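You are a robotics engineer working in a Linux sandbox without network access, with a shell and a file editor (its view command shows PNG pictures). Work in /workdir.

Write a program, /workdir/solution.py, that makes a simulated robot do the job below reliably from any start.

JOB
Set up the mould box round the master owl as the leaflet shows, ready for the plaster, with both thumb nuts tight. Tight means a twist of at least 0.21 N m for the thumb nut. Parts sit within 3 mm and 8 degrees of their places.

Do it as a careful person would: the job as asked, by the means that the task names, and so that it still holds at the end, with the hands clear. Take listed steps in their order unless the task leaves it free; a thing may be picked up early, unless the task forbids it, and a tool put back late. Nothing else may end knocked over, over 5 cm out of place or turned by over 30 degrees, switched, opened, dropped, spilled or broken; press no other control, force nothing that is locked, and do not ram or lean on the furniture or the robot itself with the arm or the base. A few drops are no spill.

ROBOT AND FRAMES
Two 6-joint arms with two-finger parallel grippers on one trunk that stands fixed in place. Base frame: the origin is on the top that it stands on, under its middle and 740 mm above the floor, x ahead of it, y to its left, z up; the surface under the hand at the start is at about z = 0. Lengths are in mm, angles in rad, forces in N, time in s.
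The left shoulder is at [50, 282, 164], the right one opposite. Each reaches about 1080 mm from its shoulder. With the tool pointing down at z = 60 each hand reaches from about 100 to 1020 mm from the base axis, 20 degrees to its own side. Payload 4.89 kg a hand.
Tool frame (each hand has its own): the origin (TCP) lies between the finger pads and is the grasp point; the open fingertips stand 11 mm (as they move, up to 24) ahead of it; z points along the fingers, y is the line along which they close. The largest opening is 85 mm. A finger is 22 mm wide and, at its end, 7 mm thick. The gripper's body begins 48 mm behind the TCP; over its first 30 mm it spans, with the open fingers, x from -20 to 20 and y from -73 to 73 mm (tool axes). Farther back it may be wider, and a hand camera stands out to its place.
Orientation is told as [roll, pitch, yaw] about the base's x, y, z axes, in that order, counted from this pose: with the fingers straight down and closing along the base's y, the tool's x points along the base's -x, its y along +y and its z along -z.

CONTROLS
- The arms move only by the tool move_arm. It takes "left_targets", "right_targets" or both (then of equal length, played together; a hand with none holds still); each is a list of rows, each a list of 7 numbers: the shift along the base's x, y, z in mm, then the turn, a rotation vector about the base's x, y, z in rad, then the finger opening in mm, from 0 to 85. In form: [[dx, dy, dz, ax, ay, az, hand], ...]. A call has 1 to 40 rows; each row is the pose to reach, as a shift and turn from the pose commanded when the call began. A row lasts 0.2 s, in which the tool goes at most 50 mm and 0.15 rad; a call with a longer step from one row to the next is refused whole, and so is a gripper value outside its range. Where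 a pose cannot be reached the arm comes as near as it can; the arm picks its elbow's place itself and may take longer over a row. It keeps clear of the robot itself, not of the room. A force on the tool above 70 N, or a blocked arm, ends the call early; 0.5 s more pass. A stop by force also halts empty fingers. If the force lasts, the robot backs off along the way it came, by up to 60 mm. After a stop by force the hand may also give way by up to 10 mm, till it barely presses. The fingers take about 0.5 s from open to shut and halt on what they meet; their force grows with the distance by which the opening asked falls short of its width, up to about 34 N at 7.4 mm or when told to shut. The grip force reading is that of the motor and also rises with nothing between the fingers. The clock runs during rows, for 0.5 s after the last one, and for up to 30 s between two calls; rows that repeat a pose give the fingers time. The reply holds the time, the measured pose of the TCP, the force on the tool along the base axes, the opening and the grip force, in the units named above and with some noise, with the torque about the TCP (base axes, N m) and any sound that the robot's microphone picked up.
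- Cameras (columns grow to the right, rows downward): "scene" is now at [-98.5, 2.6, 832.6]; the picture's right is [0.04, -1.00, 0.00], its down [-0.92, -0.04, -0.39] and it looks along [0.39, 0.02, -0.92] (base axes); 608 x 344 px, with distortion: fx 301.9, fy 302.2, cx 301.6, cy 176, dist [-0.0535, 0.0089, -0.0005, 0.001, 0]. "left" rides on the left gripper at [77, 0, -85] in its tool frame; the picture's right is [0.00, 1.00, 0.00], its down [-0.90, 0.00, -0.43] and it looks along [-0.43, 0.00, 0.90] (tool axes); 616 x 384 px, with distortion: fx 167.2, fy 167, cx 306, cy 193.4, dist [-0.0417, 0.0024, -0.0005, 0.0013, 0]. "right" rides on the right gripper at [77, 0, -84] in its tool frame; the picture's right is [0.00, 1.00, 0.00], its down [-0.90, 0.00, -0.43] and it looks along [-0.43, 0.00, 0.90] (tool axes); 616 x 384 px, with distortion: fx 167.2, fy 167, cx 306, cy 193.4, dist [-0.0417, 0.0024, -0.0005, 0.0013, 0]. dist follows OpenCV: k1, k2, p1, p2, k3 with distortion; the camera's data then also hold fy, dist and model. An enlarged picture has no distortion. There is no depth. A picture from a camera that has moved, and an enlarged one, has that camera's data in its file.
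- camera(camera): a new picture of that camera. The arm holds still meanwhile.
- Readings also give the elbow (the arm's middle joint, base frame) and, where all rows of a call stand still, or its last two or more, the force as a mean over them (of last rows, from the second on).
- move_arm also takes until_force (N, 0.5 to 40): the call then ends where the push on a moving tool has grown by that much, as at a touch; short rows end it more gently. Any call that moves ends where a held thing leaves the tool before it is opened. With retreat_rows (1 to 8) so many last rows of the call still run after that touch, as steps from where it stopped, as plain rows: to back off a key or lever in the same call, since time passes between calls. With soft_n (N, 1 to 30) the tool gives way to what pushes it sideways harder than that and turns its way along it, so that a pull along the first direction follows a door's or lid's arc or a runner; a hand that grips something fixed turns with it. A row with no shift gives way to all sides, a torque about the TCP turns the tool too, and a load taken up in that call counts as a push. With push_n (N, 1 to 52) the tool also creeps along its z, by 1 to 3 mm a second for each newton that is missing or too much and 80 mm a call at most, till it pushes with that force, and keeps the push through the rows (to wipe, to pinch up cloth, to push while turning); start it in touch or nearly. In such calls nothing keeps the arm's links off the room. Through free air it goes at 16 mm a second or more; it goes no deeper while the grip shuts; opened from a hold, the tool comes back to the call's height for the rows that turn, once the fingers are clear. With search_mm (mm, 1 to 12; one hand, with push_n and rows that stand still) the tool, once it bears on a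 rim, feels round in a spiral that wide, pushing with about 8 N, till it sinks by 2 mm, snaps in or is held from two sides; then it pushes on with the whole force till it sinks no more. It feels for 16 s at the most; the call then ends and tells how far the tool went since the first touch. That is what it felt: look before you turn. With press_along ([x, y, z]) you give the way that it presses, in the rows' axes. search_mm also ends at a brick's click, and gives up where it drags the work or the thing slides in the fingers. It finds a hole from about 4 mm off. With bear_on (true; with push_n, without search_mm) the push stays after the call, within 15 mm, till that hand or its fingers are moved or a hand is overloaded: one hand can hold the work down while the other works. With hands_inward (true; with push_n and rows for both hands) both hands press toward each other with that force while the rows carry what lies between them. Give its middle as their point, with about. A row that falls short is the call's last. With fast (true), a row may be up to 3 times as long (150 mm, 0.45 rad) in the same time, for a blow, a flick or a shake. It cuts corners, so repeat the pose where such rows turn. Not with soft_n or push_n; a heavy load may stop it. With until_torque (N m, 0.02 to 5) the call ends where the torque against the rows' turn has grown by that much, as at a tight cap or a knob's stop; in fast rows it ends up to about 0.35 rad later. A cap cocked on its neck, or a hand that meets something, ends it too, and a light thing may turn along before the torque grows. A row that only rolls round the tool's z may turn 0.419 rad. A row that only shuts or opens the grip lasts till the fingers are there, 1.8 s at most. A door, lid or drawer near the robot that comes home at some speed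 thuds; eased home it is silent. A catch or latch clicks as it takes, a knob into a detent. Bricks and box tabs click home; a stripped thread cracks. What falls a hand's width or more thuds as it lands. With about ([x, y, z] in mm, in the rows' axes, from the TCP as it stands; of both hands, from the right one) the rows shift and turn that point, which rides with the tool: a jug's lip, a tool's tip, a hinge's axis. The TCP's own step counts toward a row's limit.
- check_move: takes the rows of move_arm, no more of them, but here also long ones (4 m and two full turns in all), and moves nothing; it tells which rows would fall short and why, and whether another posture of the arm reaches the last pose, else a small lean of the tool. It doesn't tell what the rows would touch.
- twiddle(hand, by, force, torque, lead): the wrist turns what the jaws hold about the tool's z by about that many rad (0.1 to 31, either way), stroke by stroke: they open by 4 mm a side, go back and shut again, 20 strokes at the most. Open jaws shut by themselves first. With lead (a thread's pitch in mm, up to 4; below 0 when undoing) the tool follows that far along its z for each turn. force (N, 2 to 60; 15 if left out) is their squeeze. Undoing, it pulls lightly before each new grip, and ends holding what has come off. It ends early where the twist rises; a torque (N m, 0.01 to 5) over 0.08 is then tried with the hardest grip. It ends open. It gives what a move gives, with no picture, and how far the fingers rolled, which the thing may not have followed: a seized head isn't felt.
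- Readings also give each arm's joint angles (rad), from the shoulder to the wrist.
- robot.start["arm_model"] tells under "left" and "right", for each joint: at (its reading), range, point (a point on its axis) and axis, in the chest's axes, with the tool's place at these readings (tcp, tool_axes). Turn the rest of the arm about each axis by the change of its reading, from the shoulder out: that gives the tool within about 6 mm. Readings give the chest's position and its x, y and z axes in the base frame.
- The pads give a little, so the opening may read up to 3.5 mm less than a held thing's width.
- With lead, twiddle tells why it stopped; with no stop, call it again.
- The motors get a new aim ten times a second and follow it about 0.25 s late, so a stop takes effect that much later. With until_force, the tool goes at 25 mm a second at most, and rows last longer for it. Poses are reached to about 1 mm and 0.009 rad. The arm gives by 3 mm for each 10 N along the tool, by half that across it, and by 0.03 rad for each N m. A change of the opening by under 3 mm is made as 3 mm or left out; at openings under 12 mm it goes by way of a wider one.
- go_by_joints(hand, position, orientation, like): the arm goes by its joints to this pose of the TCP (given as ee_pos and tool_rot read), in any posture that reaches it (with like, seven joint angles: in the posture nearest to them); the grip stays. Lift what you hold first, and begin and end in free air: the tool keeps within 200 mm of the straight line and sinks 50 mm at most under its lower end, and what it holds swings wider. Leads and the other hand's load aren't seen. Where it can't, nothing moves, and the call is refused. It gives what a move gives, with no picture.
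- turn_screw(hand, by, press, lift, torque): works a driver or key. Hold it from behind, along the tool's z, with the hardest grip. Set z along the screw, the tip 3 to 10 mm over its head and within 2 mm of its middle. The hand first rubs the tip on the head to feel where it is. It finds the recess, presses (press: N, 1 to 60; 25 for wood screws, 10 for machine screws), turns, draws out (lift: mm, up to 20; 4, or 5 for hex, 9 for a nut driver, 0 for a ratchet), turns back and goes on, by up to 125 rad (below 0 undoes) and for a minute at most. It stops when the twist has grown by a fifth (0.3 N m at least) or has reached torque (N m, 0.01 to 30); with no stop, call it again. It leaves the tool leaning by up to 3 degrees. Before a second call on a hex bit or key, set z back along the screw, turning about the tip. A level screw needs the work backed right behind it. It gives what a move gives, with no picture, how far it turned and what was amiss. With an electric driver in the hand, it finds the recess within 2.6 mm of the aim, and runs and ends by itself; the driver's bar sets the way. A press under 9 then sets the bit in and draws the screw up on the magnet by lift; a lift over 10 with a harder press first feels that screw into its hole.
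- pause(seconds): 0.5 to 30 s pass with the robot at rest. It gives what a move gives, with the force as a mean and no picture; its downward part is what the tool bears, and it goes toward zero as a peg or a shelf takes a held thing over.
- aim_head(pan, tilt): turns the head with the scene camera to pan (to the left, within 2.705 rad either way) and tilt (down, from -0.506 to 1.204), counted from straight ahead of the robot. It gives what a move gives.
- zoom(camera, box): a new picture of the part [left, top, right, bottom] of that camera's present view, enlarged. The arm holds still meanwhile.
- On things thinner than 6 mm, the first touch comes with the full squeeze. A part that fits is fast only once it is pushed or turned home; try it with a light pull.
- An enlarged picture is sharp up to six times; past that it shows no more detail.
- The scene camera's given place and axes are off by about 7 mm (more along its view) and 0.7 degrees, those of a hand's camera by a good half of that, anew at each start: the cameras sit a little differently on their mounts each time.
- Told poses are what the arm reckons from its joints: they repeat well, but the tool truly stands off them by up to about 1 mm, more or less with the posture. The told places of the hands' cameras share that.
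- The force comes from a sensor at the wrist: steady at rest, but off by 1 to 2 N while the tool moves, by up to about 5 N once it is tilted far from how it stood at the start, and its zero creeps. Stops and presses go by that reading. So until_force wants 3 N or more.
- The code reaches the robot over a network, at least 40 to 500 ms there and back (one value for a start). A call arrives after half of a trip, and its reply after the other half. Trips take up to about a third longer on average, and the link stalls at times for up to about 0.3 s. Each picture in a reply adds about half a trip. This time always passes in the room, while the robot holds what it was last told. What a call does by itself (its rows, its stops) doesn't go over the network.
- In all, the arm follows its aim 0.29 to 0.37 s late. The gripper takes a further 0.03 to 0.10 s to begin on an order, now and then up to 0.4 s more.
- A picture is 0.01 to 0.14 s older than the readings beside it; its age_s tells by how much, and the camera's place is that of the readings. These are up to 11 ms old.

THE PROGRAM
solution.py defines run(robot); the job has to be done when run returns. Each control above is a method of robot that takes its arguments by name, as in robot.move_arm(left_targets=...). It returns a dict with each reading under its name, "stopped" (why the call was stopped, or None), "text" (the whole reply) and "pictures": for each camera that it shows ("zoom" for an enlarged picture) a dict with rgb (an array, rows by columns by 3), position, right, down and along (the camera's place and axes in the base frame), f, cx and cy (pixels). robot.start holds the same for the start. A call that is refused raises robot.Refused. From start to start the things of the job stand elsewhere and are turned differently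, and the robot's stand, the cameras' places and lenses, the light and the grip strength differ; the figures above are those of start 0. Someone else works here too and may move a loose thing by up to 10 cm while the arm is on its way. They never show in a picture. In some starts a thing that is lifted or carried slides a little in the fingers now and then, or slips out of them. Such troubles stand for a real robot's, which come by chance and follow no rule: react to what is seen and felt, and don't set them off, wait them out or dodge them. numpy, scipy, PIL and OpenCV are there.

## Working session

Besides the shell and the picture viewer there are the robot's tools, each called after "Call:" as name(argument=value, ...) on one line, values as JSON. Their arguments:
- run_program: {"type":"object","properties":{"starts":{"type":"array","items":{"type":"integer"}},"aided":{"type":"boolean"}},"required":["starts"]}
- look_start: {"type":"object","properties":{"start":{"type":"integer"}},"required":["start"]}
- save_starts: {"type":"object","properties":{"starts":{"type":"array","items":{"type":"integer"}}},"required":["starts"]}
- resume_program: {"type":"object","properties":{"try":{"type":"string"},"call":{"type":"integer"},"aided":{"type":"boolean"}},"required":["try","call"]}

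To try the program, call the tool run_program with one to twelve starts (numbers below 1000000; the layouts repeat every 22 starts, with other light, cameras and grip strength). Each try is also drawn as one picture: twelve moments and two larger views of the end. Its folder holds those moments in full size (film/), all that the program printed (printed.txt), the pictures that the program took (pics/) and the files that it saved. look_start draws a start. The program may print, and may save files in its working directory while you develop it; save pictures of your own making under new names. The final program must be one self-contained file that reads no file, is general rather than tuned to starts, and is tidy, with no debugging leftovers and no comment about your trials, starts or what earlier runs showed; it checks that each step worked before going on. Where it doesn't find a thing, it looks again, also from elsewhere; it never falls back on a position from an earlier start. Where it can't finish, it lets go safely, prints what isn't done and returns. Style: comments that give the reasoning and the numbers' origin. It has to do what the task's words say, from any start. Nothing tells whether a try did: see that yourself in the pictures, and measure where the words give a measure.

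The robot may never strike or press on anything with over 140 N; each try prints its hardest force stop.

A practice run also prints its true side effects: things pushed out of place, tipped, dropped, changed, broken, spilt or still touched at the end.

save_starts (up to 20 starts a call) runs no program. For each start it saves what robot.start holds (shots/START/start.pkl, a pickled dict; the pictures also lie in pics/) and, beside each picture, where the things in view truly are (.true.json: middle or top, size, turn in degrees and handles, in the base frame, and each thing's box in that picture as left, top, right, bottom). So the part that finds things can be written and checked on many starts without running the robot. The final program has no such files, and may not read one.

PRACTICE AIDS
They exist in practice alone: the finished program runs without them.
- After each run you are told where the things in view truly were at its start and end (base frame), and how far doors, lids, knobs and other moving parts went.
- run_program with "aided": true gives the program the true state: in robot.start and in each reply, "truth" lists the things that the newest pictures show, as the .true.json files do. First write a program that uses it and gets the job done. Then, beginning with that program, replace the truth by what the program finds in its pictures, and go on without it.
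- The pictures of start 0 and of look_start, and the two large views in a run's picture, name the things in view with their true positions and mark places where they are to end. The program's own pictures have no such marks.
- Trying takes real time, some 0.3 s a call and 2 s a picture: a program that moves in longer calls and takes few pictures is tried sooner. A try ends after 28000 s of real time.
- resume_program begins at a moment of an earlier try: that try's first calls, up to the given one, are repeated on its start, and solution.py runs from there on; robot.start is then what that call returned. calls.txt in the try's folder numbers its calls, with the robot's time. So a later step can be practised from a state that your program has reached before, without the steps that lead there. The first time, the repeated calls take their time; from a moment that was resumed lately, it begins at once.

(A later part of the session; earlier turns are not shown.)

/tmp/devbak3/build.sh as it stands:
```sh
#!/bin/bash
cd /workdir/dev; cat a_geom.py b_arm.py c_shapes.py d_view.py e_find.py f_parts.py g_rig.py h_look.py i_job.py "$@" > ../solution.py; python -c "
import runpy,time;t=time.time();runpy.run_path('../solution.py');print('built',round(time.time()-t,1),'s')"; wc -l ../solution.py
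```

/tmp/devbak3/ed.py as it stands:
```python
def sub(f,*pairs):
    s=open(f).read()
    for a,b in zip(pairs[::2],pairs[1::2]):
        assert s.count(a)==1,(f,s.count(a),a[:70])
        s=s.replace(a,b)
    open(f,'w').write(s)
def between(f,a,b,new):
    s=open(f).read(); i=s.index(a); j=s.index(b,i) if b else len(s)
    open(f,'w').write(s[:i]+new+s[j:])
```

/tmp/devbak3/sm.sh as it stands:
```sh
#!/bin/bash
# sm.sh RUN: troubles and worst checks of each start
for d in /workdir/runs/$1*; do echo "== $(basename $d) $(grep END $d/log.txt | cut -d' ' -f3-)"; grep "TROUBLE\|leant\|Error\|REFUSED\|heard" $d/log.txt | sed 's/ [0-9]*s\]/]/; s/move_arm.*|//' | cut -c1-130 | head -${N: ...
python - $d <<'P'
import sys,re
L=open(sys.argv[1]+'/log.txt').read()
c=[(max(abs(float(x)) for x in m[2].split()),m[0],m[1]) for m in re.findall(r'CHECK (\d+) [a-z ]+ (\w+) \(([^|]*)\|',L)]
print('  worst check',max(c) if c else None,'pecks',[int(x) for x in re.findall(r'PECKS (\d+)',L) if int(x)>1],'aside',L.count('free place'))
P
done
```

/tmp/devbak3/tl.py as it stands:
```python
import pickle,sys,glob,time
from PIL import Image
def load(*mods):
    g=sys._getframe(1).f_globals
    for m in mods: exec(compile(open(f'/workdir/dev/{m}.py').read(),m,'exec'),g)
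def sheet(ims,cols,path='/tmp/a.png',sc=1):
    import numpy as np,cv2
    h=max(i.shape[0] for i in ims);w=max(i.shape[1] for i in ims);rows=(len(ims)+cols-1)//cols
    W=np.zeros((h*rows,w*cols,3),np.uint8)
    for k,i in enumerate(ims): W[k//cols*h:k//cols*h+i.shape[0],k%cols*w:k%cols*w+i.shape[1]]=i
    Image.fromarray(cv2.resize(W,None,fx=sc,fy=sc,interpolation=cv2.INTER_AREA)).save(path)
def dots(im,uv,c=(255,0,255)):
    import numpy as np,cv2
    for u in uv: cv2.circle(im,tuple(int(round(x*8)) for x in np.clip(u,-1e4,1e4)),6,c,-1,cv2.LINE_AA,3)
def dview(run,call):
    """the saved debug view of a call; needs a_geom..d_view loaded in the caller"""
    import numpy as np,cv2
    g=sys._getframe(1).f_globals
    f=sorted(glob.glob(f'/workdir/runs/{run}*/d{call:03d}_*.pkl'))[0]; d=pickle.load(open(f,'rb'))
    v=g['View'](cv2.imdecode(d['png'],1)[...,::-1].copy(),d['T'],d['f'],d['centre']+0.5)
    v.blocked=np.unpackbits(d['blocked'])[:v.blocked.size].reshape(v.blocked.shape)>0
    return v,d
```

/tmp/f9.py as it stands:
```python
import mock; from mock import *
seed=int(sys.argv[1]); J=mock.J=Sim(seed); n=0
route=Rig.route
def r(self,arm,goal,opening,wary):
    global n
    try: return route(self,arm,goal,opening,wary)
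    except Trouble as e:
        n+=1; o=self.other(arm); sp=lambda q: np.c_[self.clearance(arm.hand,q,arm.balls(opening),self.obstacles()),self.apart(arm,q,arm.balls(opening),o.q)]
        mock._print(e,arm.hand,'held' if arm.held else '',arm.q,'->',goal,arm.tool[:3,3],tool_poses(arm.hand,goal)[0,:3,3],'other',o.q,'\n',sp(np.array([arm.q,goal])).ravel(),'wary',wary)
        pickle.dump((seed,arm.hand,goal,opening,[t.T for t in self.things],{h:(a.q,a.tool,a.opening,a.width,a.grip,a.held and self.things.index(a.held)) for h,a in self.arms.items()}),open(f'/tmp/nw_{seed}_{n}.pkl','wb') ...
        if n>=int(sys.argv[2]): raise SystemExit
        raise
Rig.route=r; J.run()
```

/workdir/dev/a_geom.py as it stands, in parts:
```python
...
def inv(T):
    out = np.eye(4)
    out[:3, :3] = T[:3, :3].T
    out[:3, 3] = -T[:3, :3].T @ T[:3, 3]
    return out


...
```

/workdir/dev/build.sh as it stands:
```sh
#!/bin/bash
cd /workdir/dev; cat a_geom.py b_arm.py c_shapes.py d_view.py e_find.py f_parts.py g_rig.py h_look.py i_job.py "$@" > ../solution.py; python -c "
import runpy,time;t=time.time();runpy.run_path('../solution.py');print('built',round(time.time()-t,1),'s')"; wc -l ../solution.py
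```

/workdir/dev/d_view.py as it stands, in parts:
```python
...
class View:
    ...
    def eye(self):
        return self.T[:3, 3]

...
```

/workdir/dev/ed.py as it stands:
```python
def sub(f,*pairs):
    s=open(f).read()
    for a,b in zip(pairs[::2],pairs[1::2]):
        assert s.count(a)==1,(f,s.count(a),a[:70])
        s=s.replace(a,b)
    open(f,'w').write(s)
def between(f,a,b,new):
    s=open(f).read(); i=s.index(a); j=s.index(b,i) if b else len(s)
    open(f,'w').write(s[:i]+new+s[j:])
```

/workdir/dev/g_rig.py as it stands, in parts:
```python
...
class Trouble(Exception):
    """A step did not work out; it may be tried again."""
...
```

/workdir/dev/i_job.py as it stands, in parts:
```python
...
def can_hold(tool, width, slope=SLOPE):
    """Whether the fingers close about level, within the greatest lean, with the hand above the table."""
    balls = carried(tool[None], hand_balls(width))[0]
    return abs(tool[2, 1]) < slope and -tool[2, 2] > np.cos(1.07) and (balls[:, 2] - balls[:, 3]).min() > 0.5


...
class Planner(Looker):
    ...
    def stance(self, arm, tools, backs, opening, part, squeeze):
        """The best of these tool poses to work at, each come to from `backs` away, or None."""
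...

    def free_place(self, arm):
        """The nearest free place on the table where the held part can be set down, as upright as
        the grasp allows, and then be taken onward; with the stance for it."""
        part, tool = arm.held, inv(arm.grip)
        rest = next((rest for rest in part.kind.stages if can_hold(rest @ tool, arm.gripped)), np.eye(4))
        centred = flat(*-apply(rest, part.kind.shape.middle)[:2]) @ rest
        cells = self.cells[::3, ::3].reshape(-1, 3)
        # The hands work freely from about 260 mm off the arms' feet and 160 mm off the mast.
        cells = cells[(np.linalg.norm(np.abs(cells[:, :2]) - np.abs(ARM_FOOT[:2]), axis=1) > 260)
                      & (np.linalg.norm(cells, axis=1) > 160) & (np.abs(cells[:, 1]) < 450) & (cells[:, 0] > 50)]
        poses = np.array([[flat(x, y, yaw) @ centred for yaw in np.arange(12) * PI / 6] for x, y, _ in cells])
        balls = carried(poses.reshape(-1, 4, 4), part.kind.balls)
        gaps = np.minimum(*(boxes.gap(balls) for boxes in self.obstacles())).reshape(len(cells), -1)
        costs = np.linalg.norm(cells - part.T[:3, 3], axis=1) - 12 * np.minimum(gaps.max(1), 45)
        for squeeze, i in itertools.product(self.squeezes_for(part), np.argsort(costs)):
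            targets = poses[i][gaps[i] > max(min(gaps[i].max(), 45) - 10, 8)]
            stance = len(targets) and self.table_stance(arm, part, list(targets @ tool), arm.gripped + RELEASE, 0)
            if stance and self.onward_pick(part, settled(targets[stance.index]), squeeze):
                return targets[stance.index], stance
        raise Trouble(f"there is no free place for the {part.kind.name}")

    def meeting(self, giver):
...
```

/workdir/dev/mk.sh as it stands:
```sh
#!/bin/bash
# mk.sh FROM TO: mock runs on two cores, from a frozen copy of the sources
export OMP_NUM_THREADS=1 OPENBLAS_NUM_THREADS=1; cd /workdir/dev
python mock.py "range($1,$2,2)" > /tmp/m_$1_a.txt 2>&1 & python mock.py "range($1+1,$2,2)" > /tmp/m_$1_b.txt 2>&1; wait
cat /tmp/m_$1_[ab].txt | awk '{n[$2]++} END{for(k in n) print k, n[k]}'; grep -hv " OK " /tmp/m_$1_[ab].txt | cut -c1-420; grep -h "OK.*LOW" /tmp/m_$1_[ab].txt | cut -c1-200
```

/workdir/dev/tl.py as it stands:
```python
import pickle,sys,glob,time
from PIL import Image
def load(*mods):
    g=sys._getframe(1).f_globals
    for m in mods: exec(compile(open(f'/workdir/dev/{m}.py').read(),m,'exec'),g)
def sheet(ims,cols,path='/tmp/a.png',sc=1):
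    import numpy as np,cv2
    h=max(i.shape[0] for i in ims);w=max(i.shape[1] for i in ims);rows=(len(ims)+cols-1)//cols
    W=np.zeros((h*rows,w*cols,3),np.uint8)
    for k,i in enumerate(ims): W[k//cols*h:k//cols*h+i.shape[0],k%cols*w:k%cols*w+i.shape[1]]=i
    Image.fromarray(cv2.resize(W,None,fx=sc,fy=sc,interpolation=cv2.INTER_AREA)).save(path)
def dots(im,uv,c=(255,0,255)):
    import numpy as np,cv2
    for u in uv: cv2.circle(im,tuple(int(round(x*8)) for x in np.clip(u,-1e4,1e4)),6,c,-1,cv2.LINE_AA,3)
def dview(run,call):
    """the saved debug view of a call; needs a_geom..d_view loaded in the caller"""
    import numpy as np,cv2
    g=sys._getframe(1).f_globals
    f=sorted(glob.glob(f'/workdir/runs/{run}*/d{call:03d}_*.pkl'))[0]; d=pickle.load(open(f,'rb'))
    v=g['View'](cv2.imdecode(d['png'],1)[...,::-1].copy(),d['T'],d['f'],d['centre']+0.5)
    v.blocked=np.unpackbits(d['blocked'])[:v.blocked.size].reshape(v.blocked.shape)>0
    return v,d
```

```bash
cd /workdir/dev; cat > /tmp/p.py <<'E'
from ed import *
sub('i_job.py','''    def free_place(self, arm):
        """The nearest free place on the table where the held part can be set down, as upright as
        the grasp allows, and then be taken onward; with the stance for it."""
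        part, tool = arm.held, inv(arm.grip)
        rest = next((rest for rest in part.kind.stages if can_hold(rest @ tool, arm.gripped)), np.eye(4))
        centred''','''    def free_place(self, arm):
        """Where to set the held part down, as upright as the grasp and the room allow; with the stance for it."""
        kind = arm.held.kind
        for rest in [rest for rest in kind.stages if can_hold(rest @ inv(arm.grip), arm.gripped)] or [np.eye(4)]:
            if found := self.nearest_place(arm, rest):
                return found
        raise Trouble(f"there is no free place for the {kind.name}")

    def nearest_place(self, arm, rest):
        """The nearest place on the table where the held part can be set down that way up and then be taken onward."""
        part, tool = arm.held, inv(arm.grip)
        centred''')
sub('i_job.py','''                return targets[stance.index], stance
        raise Trouble(f"there is no free place for the {part.kind.name}")
''','''                return targets[stance.index], stance
        return None
''')
E
PYTHONPATH=.:$PYTHONPATH python /tmp/p.py; awk 'length>120' [a-i]_*.py; export OMP_NUM_THREADS=1 OPENBLAS_NUM_THREADS=1; (timeout 560 python mock.py '[204,256,238]' > /tmp/x1.txt &  timeout 560 python mock.py '[295,300,216]' > /tmp/x2.txt; wait); cat /tmp/x1.txt /tmp/x2.txt | cut -c1-300
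```

```text
204 OK   120s 299 calls  [] aside
256 FAIL 72s 232 calls  [(0, [212.0, -205.0, 45.0])] slip clay half 118 -197 1.6 | !slipped. | aside x13 | !Stopped: the clay half could not be seated.
238 OK   44s 342 calls  [] aside x3 | slip thumb nut 353 404 0.0 | !slipped.
295 OK   75s 380 calls  [] aside x4 | !no free way was found. | slip thumb nut -33 204 0.0 | !slipped.
300 OK   133s 335 calls  [] moved clay half | slip stud 401 -26 1.6 | !slipped. | aside x2
216 OK   31s 344 calls  [] aside | slip stud 559 -289 1.6 | !slipped. | aside x2 | out of range x2
```

```bash
cd /workdir/dev; cat > /tmp/p.py <<'E'
from ed import *
sub('i_job.py','''        for rest in [rest for rest in kind.stages if can_hold(rest @ inv(arm.grip), arm.gripped)] or [np.eye(4)]:
            if found := self.nearest_place(arm, rest):
                return found
''','''        rests = [rest for rest in kind.stages if can_hold(rest @ inv(arm.grip), arm.gripped)] or [np.eye(4)]
        for rest in rests:
            if found := self.nearest_place(arm, rest):
                if rest is not rests[0]:
                    self.mishaps.append((arm, found[1].tool))       # so that it is next taken in another way
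                return found
''')
E
PYTHONPATH=.:$PYTHONPATH python /tmp/p.py; export OMP_NUM_THREADS=1 OPENBLAS_NUM_THREADS=1; (timeout 560 python mock.py '[256]' > /tmp/x1.txt &  timeout 560 python /tmp/f9.py 295 5 > /tmp/x2.txt; wait); cat /tmp/x1.txt /tmp/x2.txt | cut -c1-300
```

```text
256 OK   36s 370 calls  [] slip clay half 118 -197 1.6 | !slipped. | aside x4Traceback (most recent call last):
  File "/tmp/f9.py", line 1, in <module>
    import mock; from mock import *
    ^^^^^^^^^^^
ModuleNotFoundError: No module named 'mock'
```

```bash
cd /workdir/dev; ./build.sh z_debug.py; (nice -n 15 ./mk.sh 360 520 > /tmp/mk360.txt 2>&1 &) ; sleep 5
```

```text
built 0.5 s
2337 ../solution.py
```

Call:
run_program(starts=[76,77,91,92,93,95], aided=true)

```text
start 76: the program ran to its end; ended at 1098 s after 508 calls; force stops 0; side effects: none; picture: runs/050_start76/film.png
truly, at the start (base frame, mm): mould base middle [330.0, -29.0, 57.0], turned -82.0 degrees; long mould board middle [368.0, 230.0, 41.0], turned -106.0 degrees; short mould board middle [280.0, 256.0, 37.0], turned -106.0 degrees; long mould board middle [412.0, 217.0, 41.0], turned -106.0 degrees; short mould board middle [324.0, 243.0, 37.0], turned -106.0 degrees; clay bed half middle [116.0, -226.0, 8.0], turned -178.0 degrees; clay bed half middle [268.0, -298.0, 8.0], turned -84.0 degrees; master owl middle [370.0, -239.0, 19.0], turned 91.0 degrees; pouring plug middle [185.0, -108.0, 13.0], turned 126.0 degrees; register stud middle [459.0, -159.0, 12.0], turned 127.0 degrees; register stud middle [332.0, -370.0, 12.0], turned 0.0 degrees; register stud middle [339.0, -339.0, 12.0], turned 79.0 degrees; clamp claw middle [373.0, -449.0, 9.0], turned -26.0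 degrees; thumb nut middle [221.0, 327.0, 9.0], turned 90.0 degrees; thumb nut middle [143.0, 217.0, 9.0], turned 0.0 degrees; stud block middle [442.0, -295.0, 8.0], turned -90.0 degrees
truly, at the end (base frame, mm): mould base middle [328.0, -29.0, 57.0], turned -83.0 degrees; long mould board middle [279.0, -36.0, 49.0], turned -82.0 degrees; short mould board middle [319.0, 44.0, 53.0], turned -172.0 degrees; long mould board middle [378.0, -23.0, 49.0], turned -82.0 degrees; short mould board middle [338.0, -103.0, 53.0], turned -173.0 degrees; clay bed half middle [306.0, -32.0, 30.0], turned -82.0 degrees; clay bed half middle [350.0, -27.0, 30.0], turned -82.0 degrees; master owl middle [326.0, -19.0, 41.0], turned -83.0 degrees; pouring plug middle [335.0, -79.0, 35.0], turned -82.0 degrees; register stud middle [367.0, -75.0, 40.0], turned 94.0 degrees; register stud middle [288.0, 20.0, 40.0], turned 7.0 degrees; register stud middle [353.0, 28.0, 40.0], turned 40.0 degrees; clamp claw middle [339.0, -117.0, 87.0], turned -83.0 degrees; clamp claw middle [318.0, 59.0, 87.0], turned 98.0 degrees; thumb nut middle [316.0, 68.0, 104.0], turned 45.0 degrees; thumb nut middle [341.0, -126.0, 104.0], turned -165.0 degrees
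The mould box is set up, with both thumb nuts tight.
[508] END 1098 s xxxxxxxxxxxxxxxx

start 77: the program ran to its end; ended at 1030 s after 444 calls; force stops 0; side effects: none; picture: runs/050_start77/film.png
truly, at the start (base frame, mm): mould base middle [208.0, 81.0, 57.0], turned 175.0 degrees; long mould board middle [409.0, 298.0, 41.0], turned -91.0 degrees; short mould board middle [317.0, 300.0, 37.0], turned -91.0 degrees; long mould board middle [455.0, 297.0, 41.0], turned -91.0 degrees; short mould board middle [363.0, 299.0, 37.0], turned -91.0 degrees; clay bed half middle [93.0, -268.0, 8.0], turned 85.0 degrees; clay bed half middle [308.0, -126.0, 8.0], turned -87.0 degrees; master owl middle [540.0, -173.0, 19.0], turned -180.0 degrees; pouring plug middle [227.0, -347.0, 13.0], turned -161.0 degrees; register stud middle [395.0, -12.0, 12.0], turned -135.0 degrees; register stud middle [487.0, -25.0, 12.0], turned 114.0 degrees; register stud middle [313.0, -295.0, 12.0], turned 45.0 degrees; register stud middle [305.0, -372.0, 12.0], turned -86.0 degrees; clamp claw middle [237.0, -252.0, 9.0], turned 32.0 degrees; clamp claw middle [67.0, -90.0, 9.0], turned -166.0 degrees; thumb nut middle [464.0, 149.0, 9.0], turned -111.0 degrees
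truly, at the end (base frame, mm): mould base middle [207.0, 80.0, 57.0], turned 176.0 degrees; long mould board middle [211.0, 130.0, 49.0], turned -4.0 degrees; short mould board middle [281.0, 74.0, 53.0], turned 85.0 degrees; long mould board middle [203.0, 30.0, 49.0], turned 176.0 degrees; short mould board middle [134.0, 85.0, 53.0], turned -94.0 degrees; clay bed half middle [209.0, 102.0, 30.0], turned 176.0 degrees; clay bed half middle [206.0, 57.0, 30.0], turned 176.0 degrees; master owl middle [220.0, 78.0, 41.0], turned 176.0 degrees; pouring plug middle [157.0, 83.0, 35.0], turned 176.0 degrees; register stud middle [155.0, 50.0, 40.0], turned -150.0 degrees; register stud middle [264.0, 108.0, 40.0], turned -168.0 degrees; register stud middle [259.0, 42.0, 40.0], turned 130.0 degrees; register stud middle [160.0, 116.0, 40.0], turned 112.0 degrees; clamp claw middle [118.0, 86.0, 87.0], turned 176.0 degrees; clamp claw middle [296.0, 72.0, 87.0], turned -4.0 degrees; thumb nut middle [305.0, 72.0, 104.0], turned -115.0 degrees
The mould box is set up, with both thumb nuts tight.
[444] END 1029 s xxxxxxxxxxxxxxxx

start 91: the program ran to its end; ended at 980 s after 453 calls; force stops 0; side effects: none; picture: runs/050_start91/film.png
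truly, at the start (base frame, mm): mould base middle [340.0, 30.0, 57.0], turned -87.0 degrees; long mould board middle [321.0, 330.0, 41.0], turned -70.0 degrees; short mould board middle [235.0, 298.0, 37.0], turned -70.0 degrees; long mould board middle [364.0, 346.0, 41.0], turned -70.0 degrees; short mould board middle [278.0, 314.0, 37.0], turned -70.0 degrees; clay bed half middle [117.0, -96.0, 8.0], turned -80.0 degrees; clay bed half middle [283.0, -200.0, 8.0], turned -79.0 degrees; master owl middle [363.0, -187.0, 19.0], turned -77.0 degrees; pouring plug middle [205.0, -210.0, 13.0], turned 123.0 degrees; register stud middle [381.0, -407.0, 12.0], turned 175.0 degrees; register stud middle [364.0, -310.0, 12.0], turned 152.0 degrees; clamp claw middle [488.0, -342.0, 9.0], turned 49.0 degrees; clamp claw middle [238.0, -319.0, 9.0], turned 92.0 degrees; thumb nut middle [195.0, 163.0, 9.0], turned 110.0 degrees; thumb nut middle [157.0, 329.0, 9.0], turned -102.0 degrees; mould leaflet middle [579.0, 57.0, 133.0], turned -90.0 degrees
truly, at the end (base frame, mm): mould base middle [340.0, 30.0, 57.0], turned -87.0 degrees; long mould board middle [289.0, 28.0, 49.0], turned -87.0 degrees; short mould board middle [336.0, 105.0, 53.0], turned 3.0 degrees; long mould board middle [389.0, 33.0, 49.0], turned -87.0 degrees; short mould board middle [343.0, -43.0, 53.0], turned 3.0 degrees; clay bed half middle [317.0, 29.0, 30.0], turned -87.0 degrees; clay bed half middle [363.0, 31.0, 30.0], turned -88.0 degrees; master owl middle [340.0, 42.0, 41.0], turned -86.0 degrees; pouring plug middle [342.0, -20.0, 35.0], turned -87.0 degrees; register stud middle [371.0, 86.0, 40.0], turned -131.0 degrees; register stud middle [309.0, -21.0, 40.0], turned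 -163.0 degrees; register stud middle [305.0, 83.0, 40.0], turned 157.0 degrees; clamp claw middle [345.0, -58.0, 87.0], turned -88.0 degrees; clamp claw middle [335.0, 119.0, 87.0], turned 93.0 degrees; thumb nut middle [344.0, -68.0, 104.0], turned 72.0 degrees; thumb nut middle [335.0, 128.0, 104.0], turned -138.0 degrees
The mould box is set up, with both thumb nuts tight.
[453] END 980 s xxxxxxxxxxxxxxxx

start 92: the program ran to its end; ended at 977 s after 463 calls; force stops 0; side effects: none; picture: runs/050_start92/film.png
truly, at the start (base frame, mm): mould base middle [271.0, 27.0, 57.0], turned -84.0 degrees; long mould board middle [269.0, 279.0, 41.0], turned -65.0 degrees; short mould board middle [186.0, 240.0, 37.0], turned -65.0 degrees; long mould board middle [311.0, 298.0, 41.0], turned -65.0 degrees; short mould board middle [228.0, 260.0, 37.0], turned -65.0 degrees; clay bed half middle [95.0, -136.0, 8.0], turned -38.0 degrees; clay bed half middle [232.0, -296.0, 8.0], turned -99.0 degrees; master owl middle [292.0, -161.0, 19.0], turned -108.0 degrees; pouring plug middle [312.0, -304.0, 13.0], turned -91.0 degrees; register stud middle [466.0, -289.0, 12.0], turned 25.0 degrees; register stud middle [362.0, -128.0, 12.0], turned -143.0 degrees; register stud middle [212.0, -163.0, 12.0], turned -89.0 degrees; register stud middle [567.0, -252.0, 12.0], turned -155.0 degrees; clamp claw middle [231.0, -453.0, 9.0], turned -170.0 degrees; clamp claw middle [147.0, -331.0, 9.0], turned -47.0 degrees; thumb nut middle [86.0, 63.0, 9.0], turned 47.0 degrees
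truly, at the end (base frame, mm): mould base middle [270.0, 27.0, 57.0], turned -85.0 degrees; long mould board middle [220.0, 22.0, 49.0], turned -85.0 degrees; short mould board middle [264.0, 100.0, 53.0], turned 6.0 degrees; long mould board middle [320.0, 31.0, 49.0], turned -85.0 degrees; short mould board middle [277.0, -47.0, 53.0], turned -174.0 degrees; clay bed half middle [248.0, 25.0, 30.0], turned -84.0 degrees; clay bed half middle [293.0, 29.0, 30.0], turned -84.0 degrees; master owl middle [269.0, 38.0, 41.0], turned -87.0 degrees; pouring plug middle [275.0, -23.0, 35.0], turned -85.0 degrees; register stud middle [242.0, -26.0, 40.0], turned 87.0 degrees; register stud middle [309.0, -19.0, 40.0], turned 73.0 degrees; clamp claw middle [261.0, 115.0, 87.0], turned 96.0 degrees; clamp claw middle [280.0, -62.0, 87.0], turned -84.0 degrees; thumb nut middle [280.0, -71.0, 104.0], turned -46.0 degrees; thumb nut middle [261.0, 124.0, 104.0], turned -47.0 degrees
The mould box is set up, with both thumb nuts tight.
[463] END 976 s xxxxxxxxxxxxxxxx

start 93: the program ran to its end; ended at 871 s after 454 calls; force stops 0; side effects: none; picture: runs/050_start93/film.png
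truly, at the start (base frame, mm): mould base middle [359.0, -1.0, 57.0], turned -67.0 degrees; long mould board middle [440.0, 308.0, 41.0], turned -68.0 degrees; short mould board middle [354.0, 273.0, 37.0], turned -68.0 degrees; long mould board middle [482.0, 325.0, 41.0], turned -68.0 degrees; short mould board middle [397.0, 291.0, 37.0], turned -68.0 degrees; clay bed half middle [21.0, -153.0, 8.0], turned 149.0 degrees; clay bed half middle [143.0, -19.0, 8.0], turned -99.0 degrees; master owl middle [266.0, -226.0, 19.0], turned 16.0 degrees; register stud middle [255.0, -361.0, 12.0], turned -179.0 degrees; register stud middle [521.0, -323.0, 12.0], turned -86.0 degrees; register stud middle [349.0, -304.0, 12.0], turned 119.0 degrees; register stud middle [511.0, -248.0, 12.0], turned 36.0 degrees; clamp claw middle [-5.0, -261.0, 9.0], turned -54.0 degrees; clamp claw middle [350.0, -386.0, 9.0], turned 119.0 degrees; thumb nut middle [74.0, 53.0, 9.0], turned -111.0 degrees; thumb nut middle [108.0, 112.0, 9.0], turned 19.0 degrees
truly, at the end (base frame, mm): mould base middle [357.0, -2.0, 57.0], turned -67.0 degrees; long mould board middle [311.0, -22.0, 49.0], turned -67.0 degrees; short mould board middle [328.0, 66.0, 53.0], turned 23.0 degrees; long mould board middle [403.0, 17.0, 49.0], turned 113.0 degrees; short mould board middle [386.0, -70.0, 53.0], turned -157.0 degrees; clay bed half middle [337.0, -11.0, 30.0], turned -67.0 degrees; clay bed half middle [379.0, 7.0, 30.0], turned -67.0 degrees; master owl middle [353.0, 7.0, 41.0], turned -68.0 degrees; pouring plug middle [377.0, -49.0, 35.0], turned -67.0 degrees; register stud middle [347.0, -61.0, 40.0], turned -144.0 degrees; register stud middle [408.0, -36.0, 40.0], turned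 -64.0 degrees; register stud middle [307.0, 35.0, 40.0], turned 147.0 degrees; register stud middle [368.0, 60.0, 40.0], turned 4.0 degrees; clamp claw middle [391.0, -84.0, 87.0], turned -67.0 degrees; clamp claw middle [324.0, 80.0, 87.0], turned 113.0 degrees; thumb nut middle [319.0, 88.0, 104.0], turned -151.0 degrees
The mould box is set up, with both thumb nuts tight.
[454] END 870 s xxxxxxxxxxxxxxxx

start 95: the program ran to its end; ended at 1063 s after 506 calls; force stops 0; side effects: none; picture: runs/050_start95/film.png
truly, at the start (base frame, mm): mould base middle [151.0, 96.0, 57.0], turned 91.0 degrees; long mould board middle [413.0, 276.0, 41.0], turned -80.0 degrees; short mould board middle [322.0, 260.0, 37.0], turned -80.0 degrees; long mould board middle [458.0, 284.0, 41.0], turned -80.0 degrees; short mould board middle [367.0, 268.0, 37.0], turned -80.0 degrees; clay bed half middle [67.0, -132.0, 8.0], turned 110.0 degrees; clay bed half middle [347.0, -196.0, 8.0], turned -123.0 degrees; master owl middle [434.0, 30.0, 19.0], turned 133.0 degrees; pouring plug middle [326.0, 3.0, 13.0], turned 146.0 degrees; register stud middle [223.0, -216.0, 12.0], turned 12.0 degrees; register stud middle [455.0, -66.0, 12.0], turned 123.0 degrees; register stud middle [258.0, -309.0, 12.0], turned 164.0 degrees; register stud middle [386.0, -43.0, 12.0], turned -89.0 degrees; clamp claw middle [89.0, -279.0, 9.0], turned -148.0 degrees; clamp claw middle [505.0, -372.0, 9.0], turned -100.0 degrees; thumb nut middle [205.0, 384.0, 9.0], turned -51.0 degrees
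truly, at the end (base frame, mm): mould base middle [151.0, 96.0, 57.0], turned 90.0 degrees; long mould board middle [201.0, 96.0, 49.0], turned -90.0 degrees; short mould board middle [151.0, 22.0, 53.0], turned 1.0 degrees; long mould board middle [101.0, 95.0, 49.0], turned 90.0 degrees; short mould board middle [151.0, 169.0, 53.0], turned 1.0 degrees; clay bed half middle [173.0, 96.0, 30.0], turned 90.0 degrees; clay bed half middle [128.0, 96.0, 30.0], turned 90.0 degrees; master owl middle [150.0, 85.0, 41.0], turned 90.0 degrees; pouring plug middle [150.0, 147.0, 35.0], turned 91.0 degrees; register stud middle [118.0, 41.0, 40.0], turned 154.0 degrees; register stud middle [184.0, 42.0, 40.0], turned 156.0 degrees; register stud middle [118.0, 146.0, 40.0], turned 158.0 degrees; register stud middle [184.0, 147.0, 40.0], turned -59.0 degrees; clamp claw middle [151.0, 8.0, 87.0], turned -90.0 degrees; clamp claw middle [151.0, 185.0, 87.0], turned 90.0 degrees; thumb nut middle [150.0, 194.0, 104.0], turned -79.0 degrees
The mould box is set up, with both thumb nuts tight.
[506] END 1063 s xxxxxxxxxxxxxxxx
```

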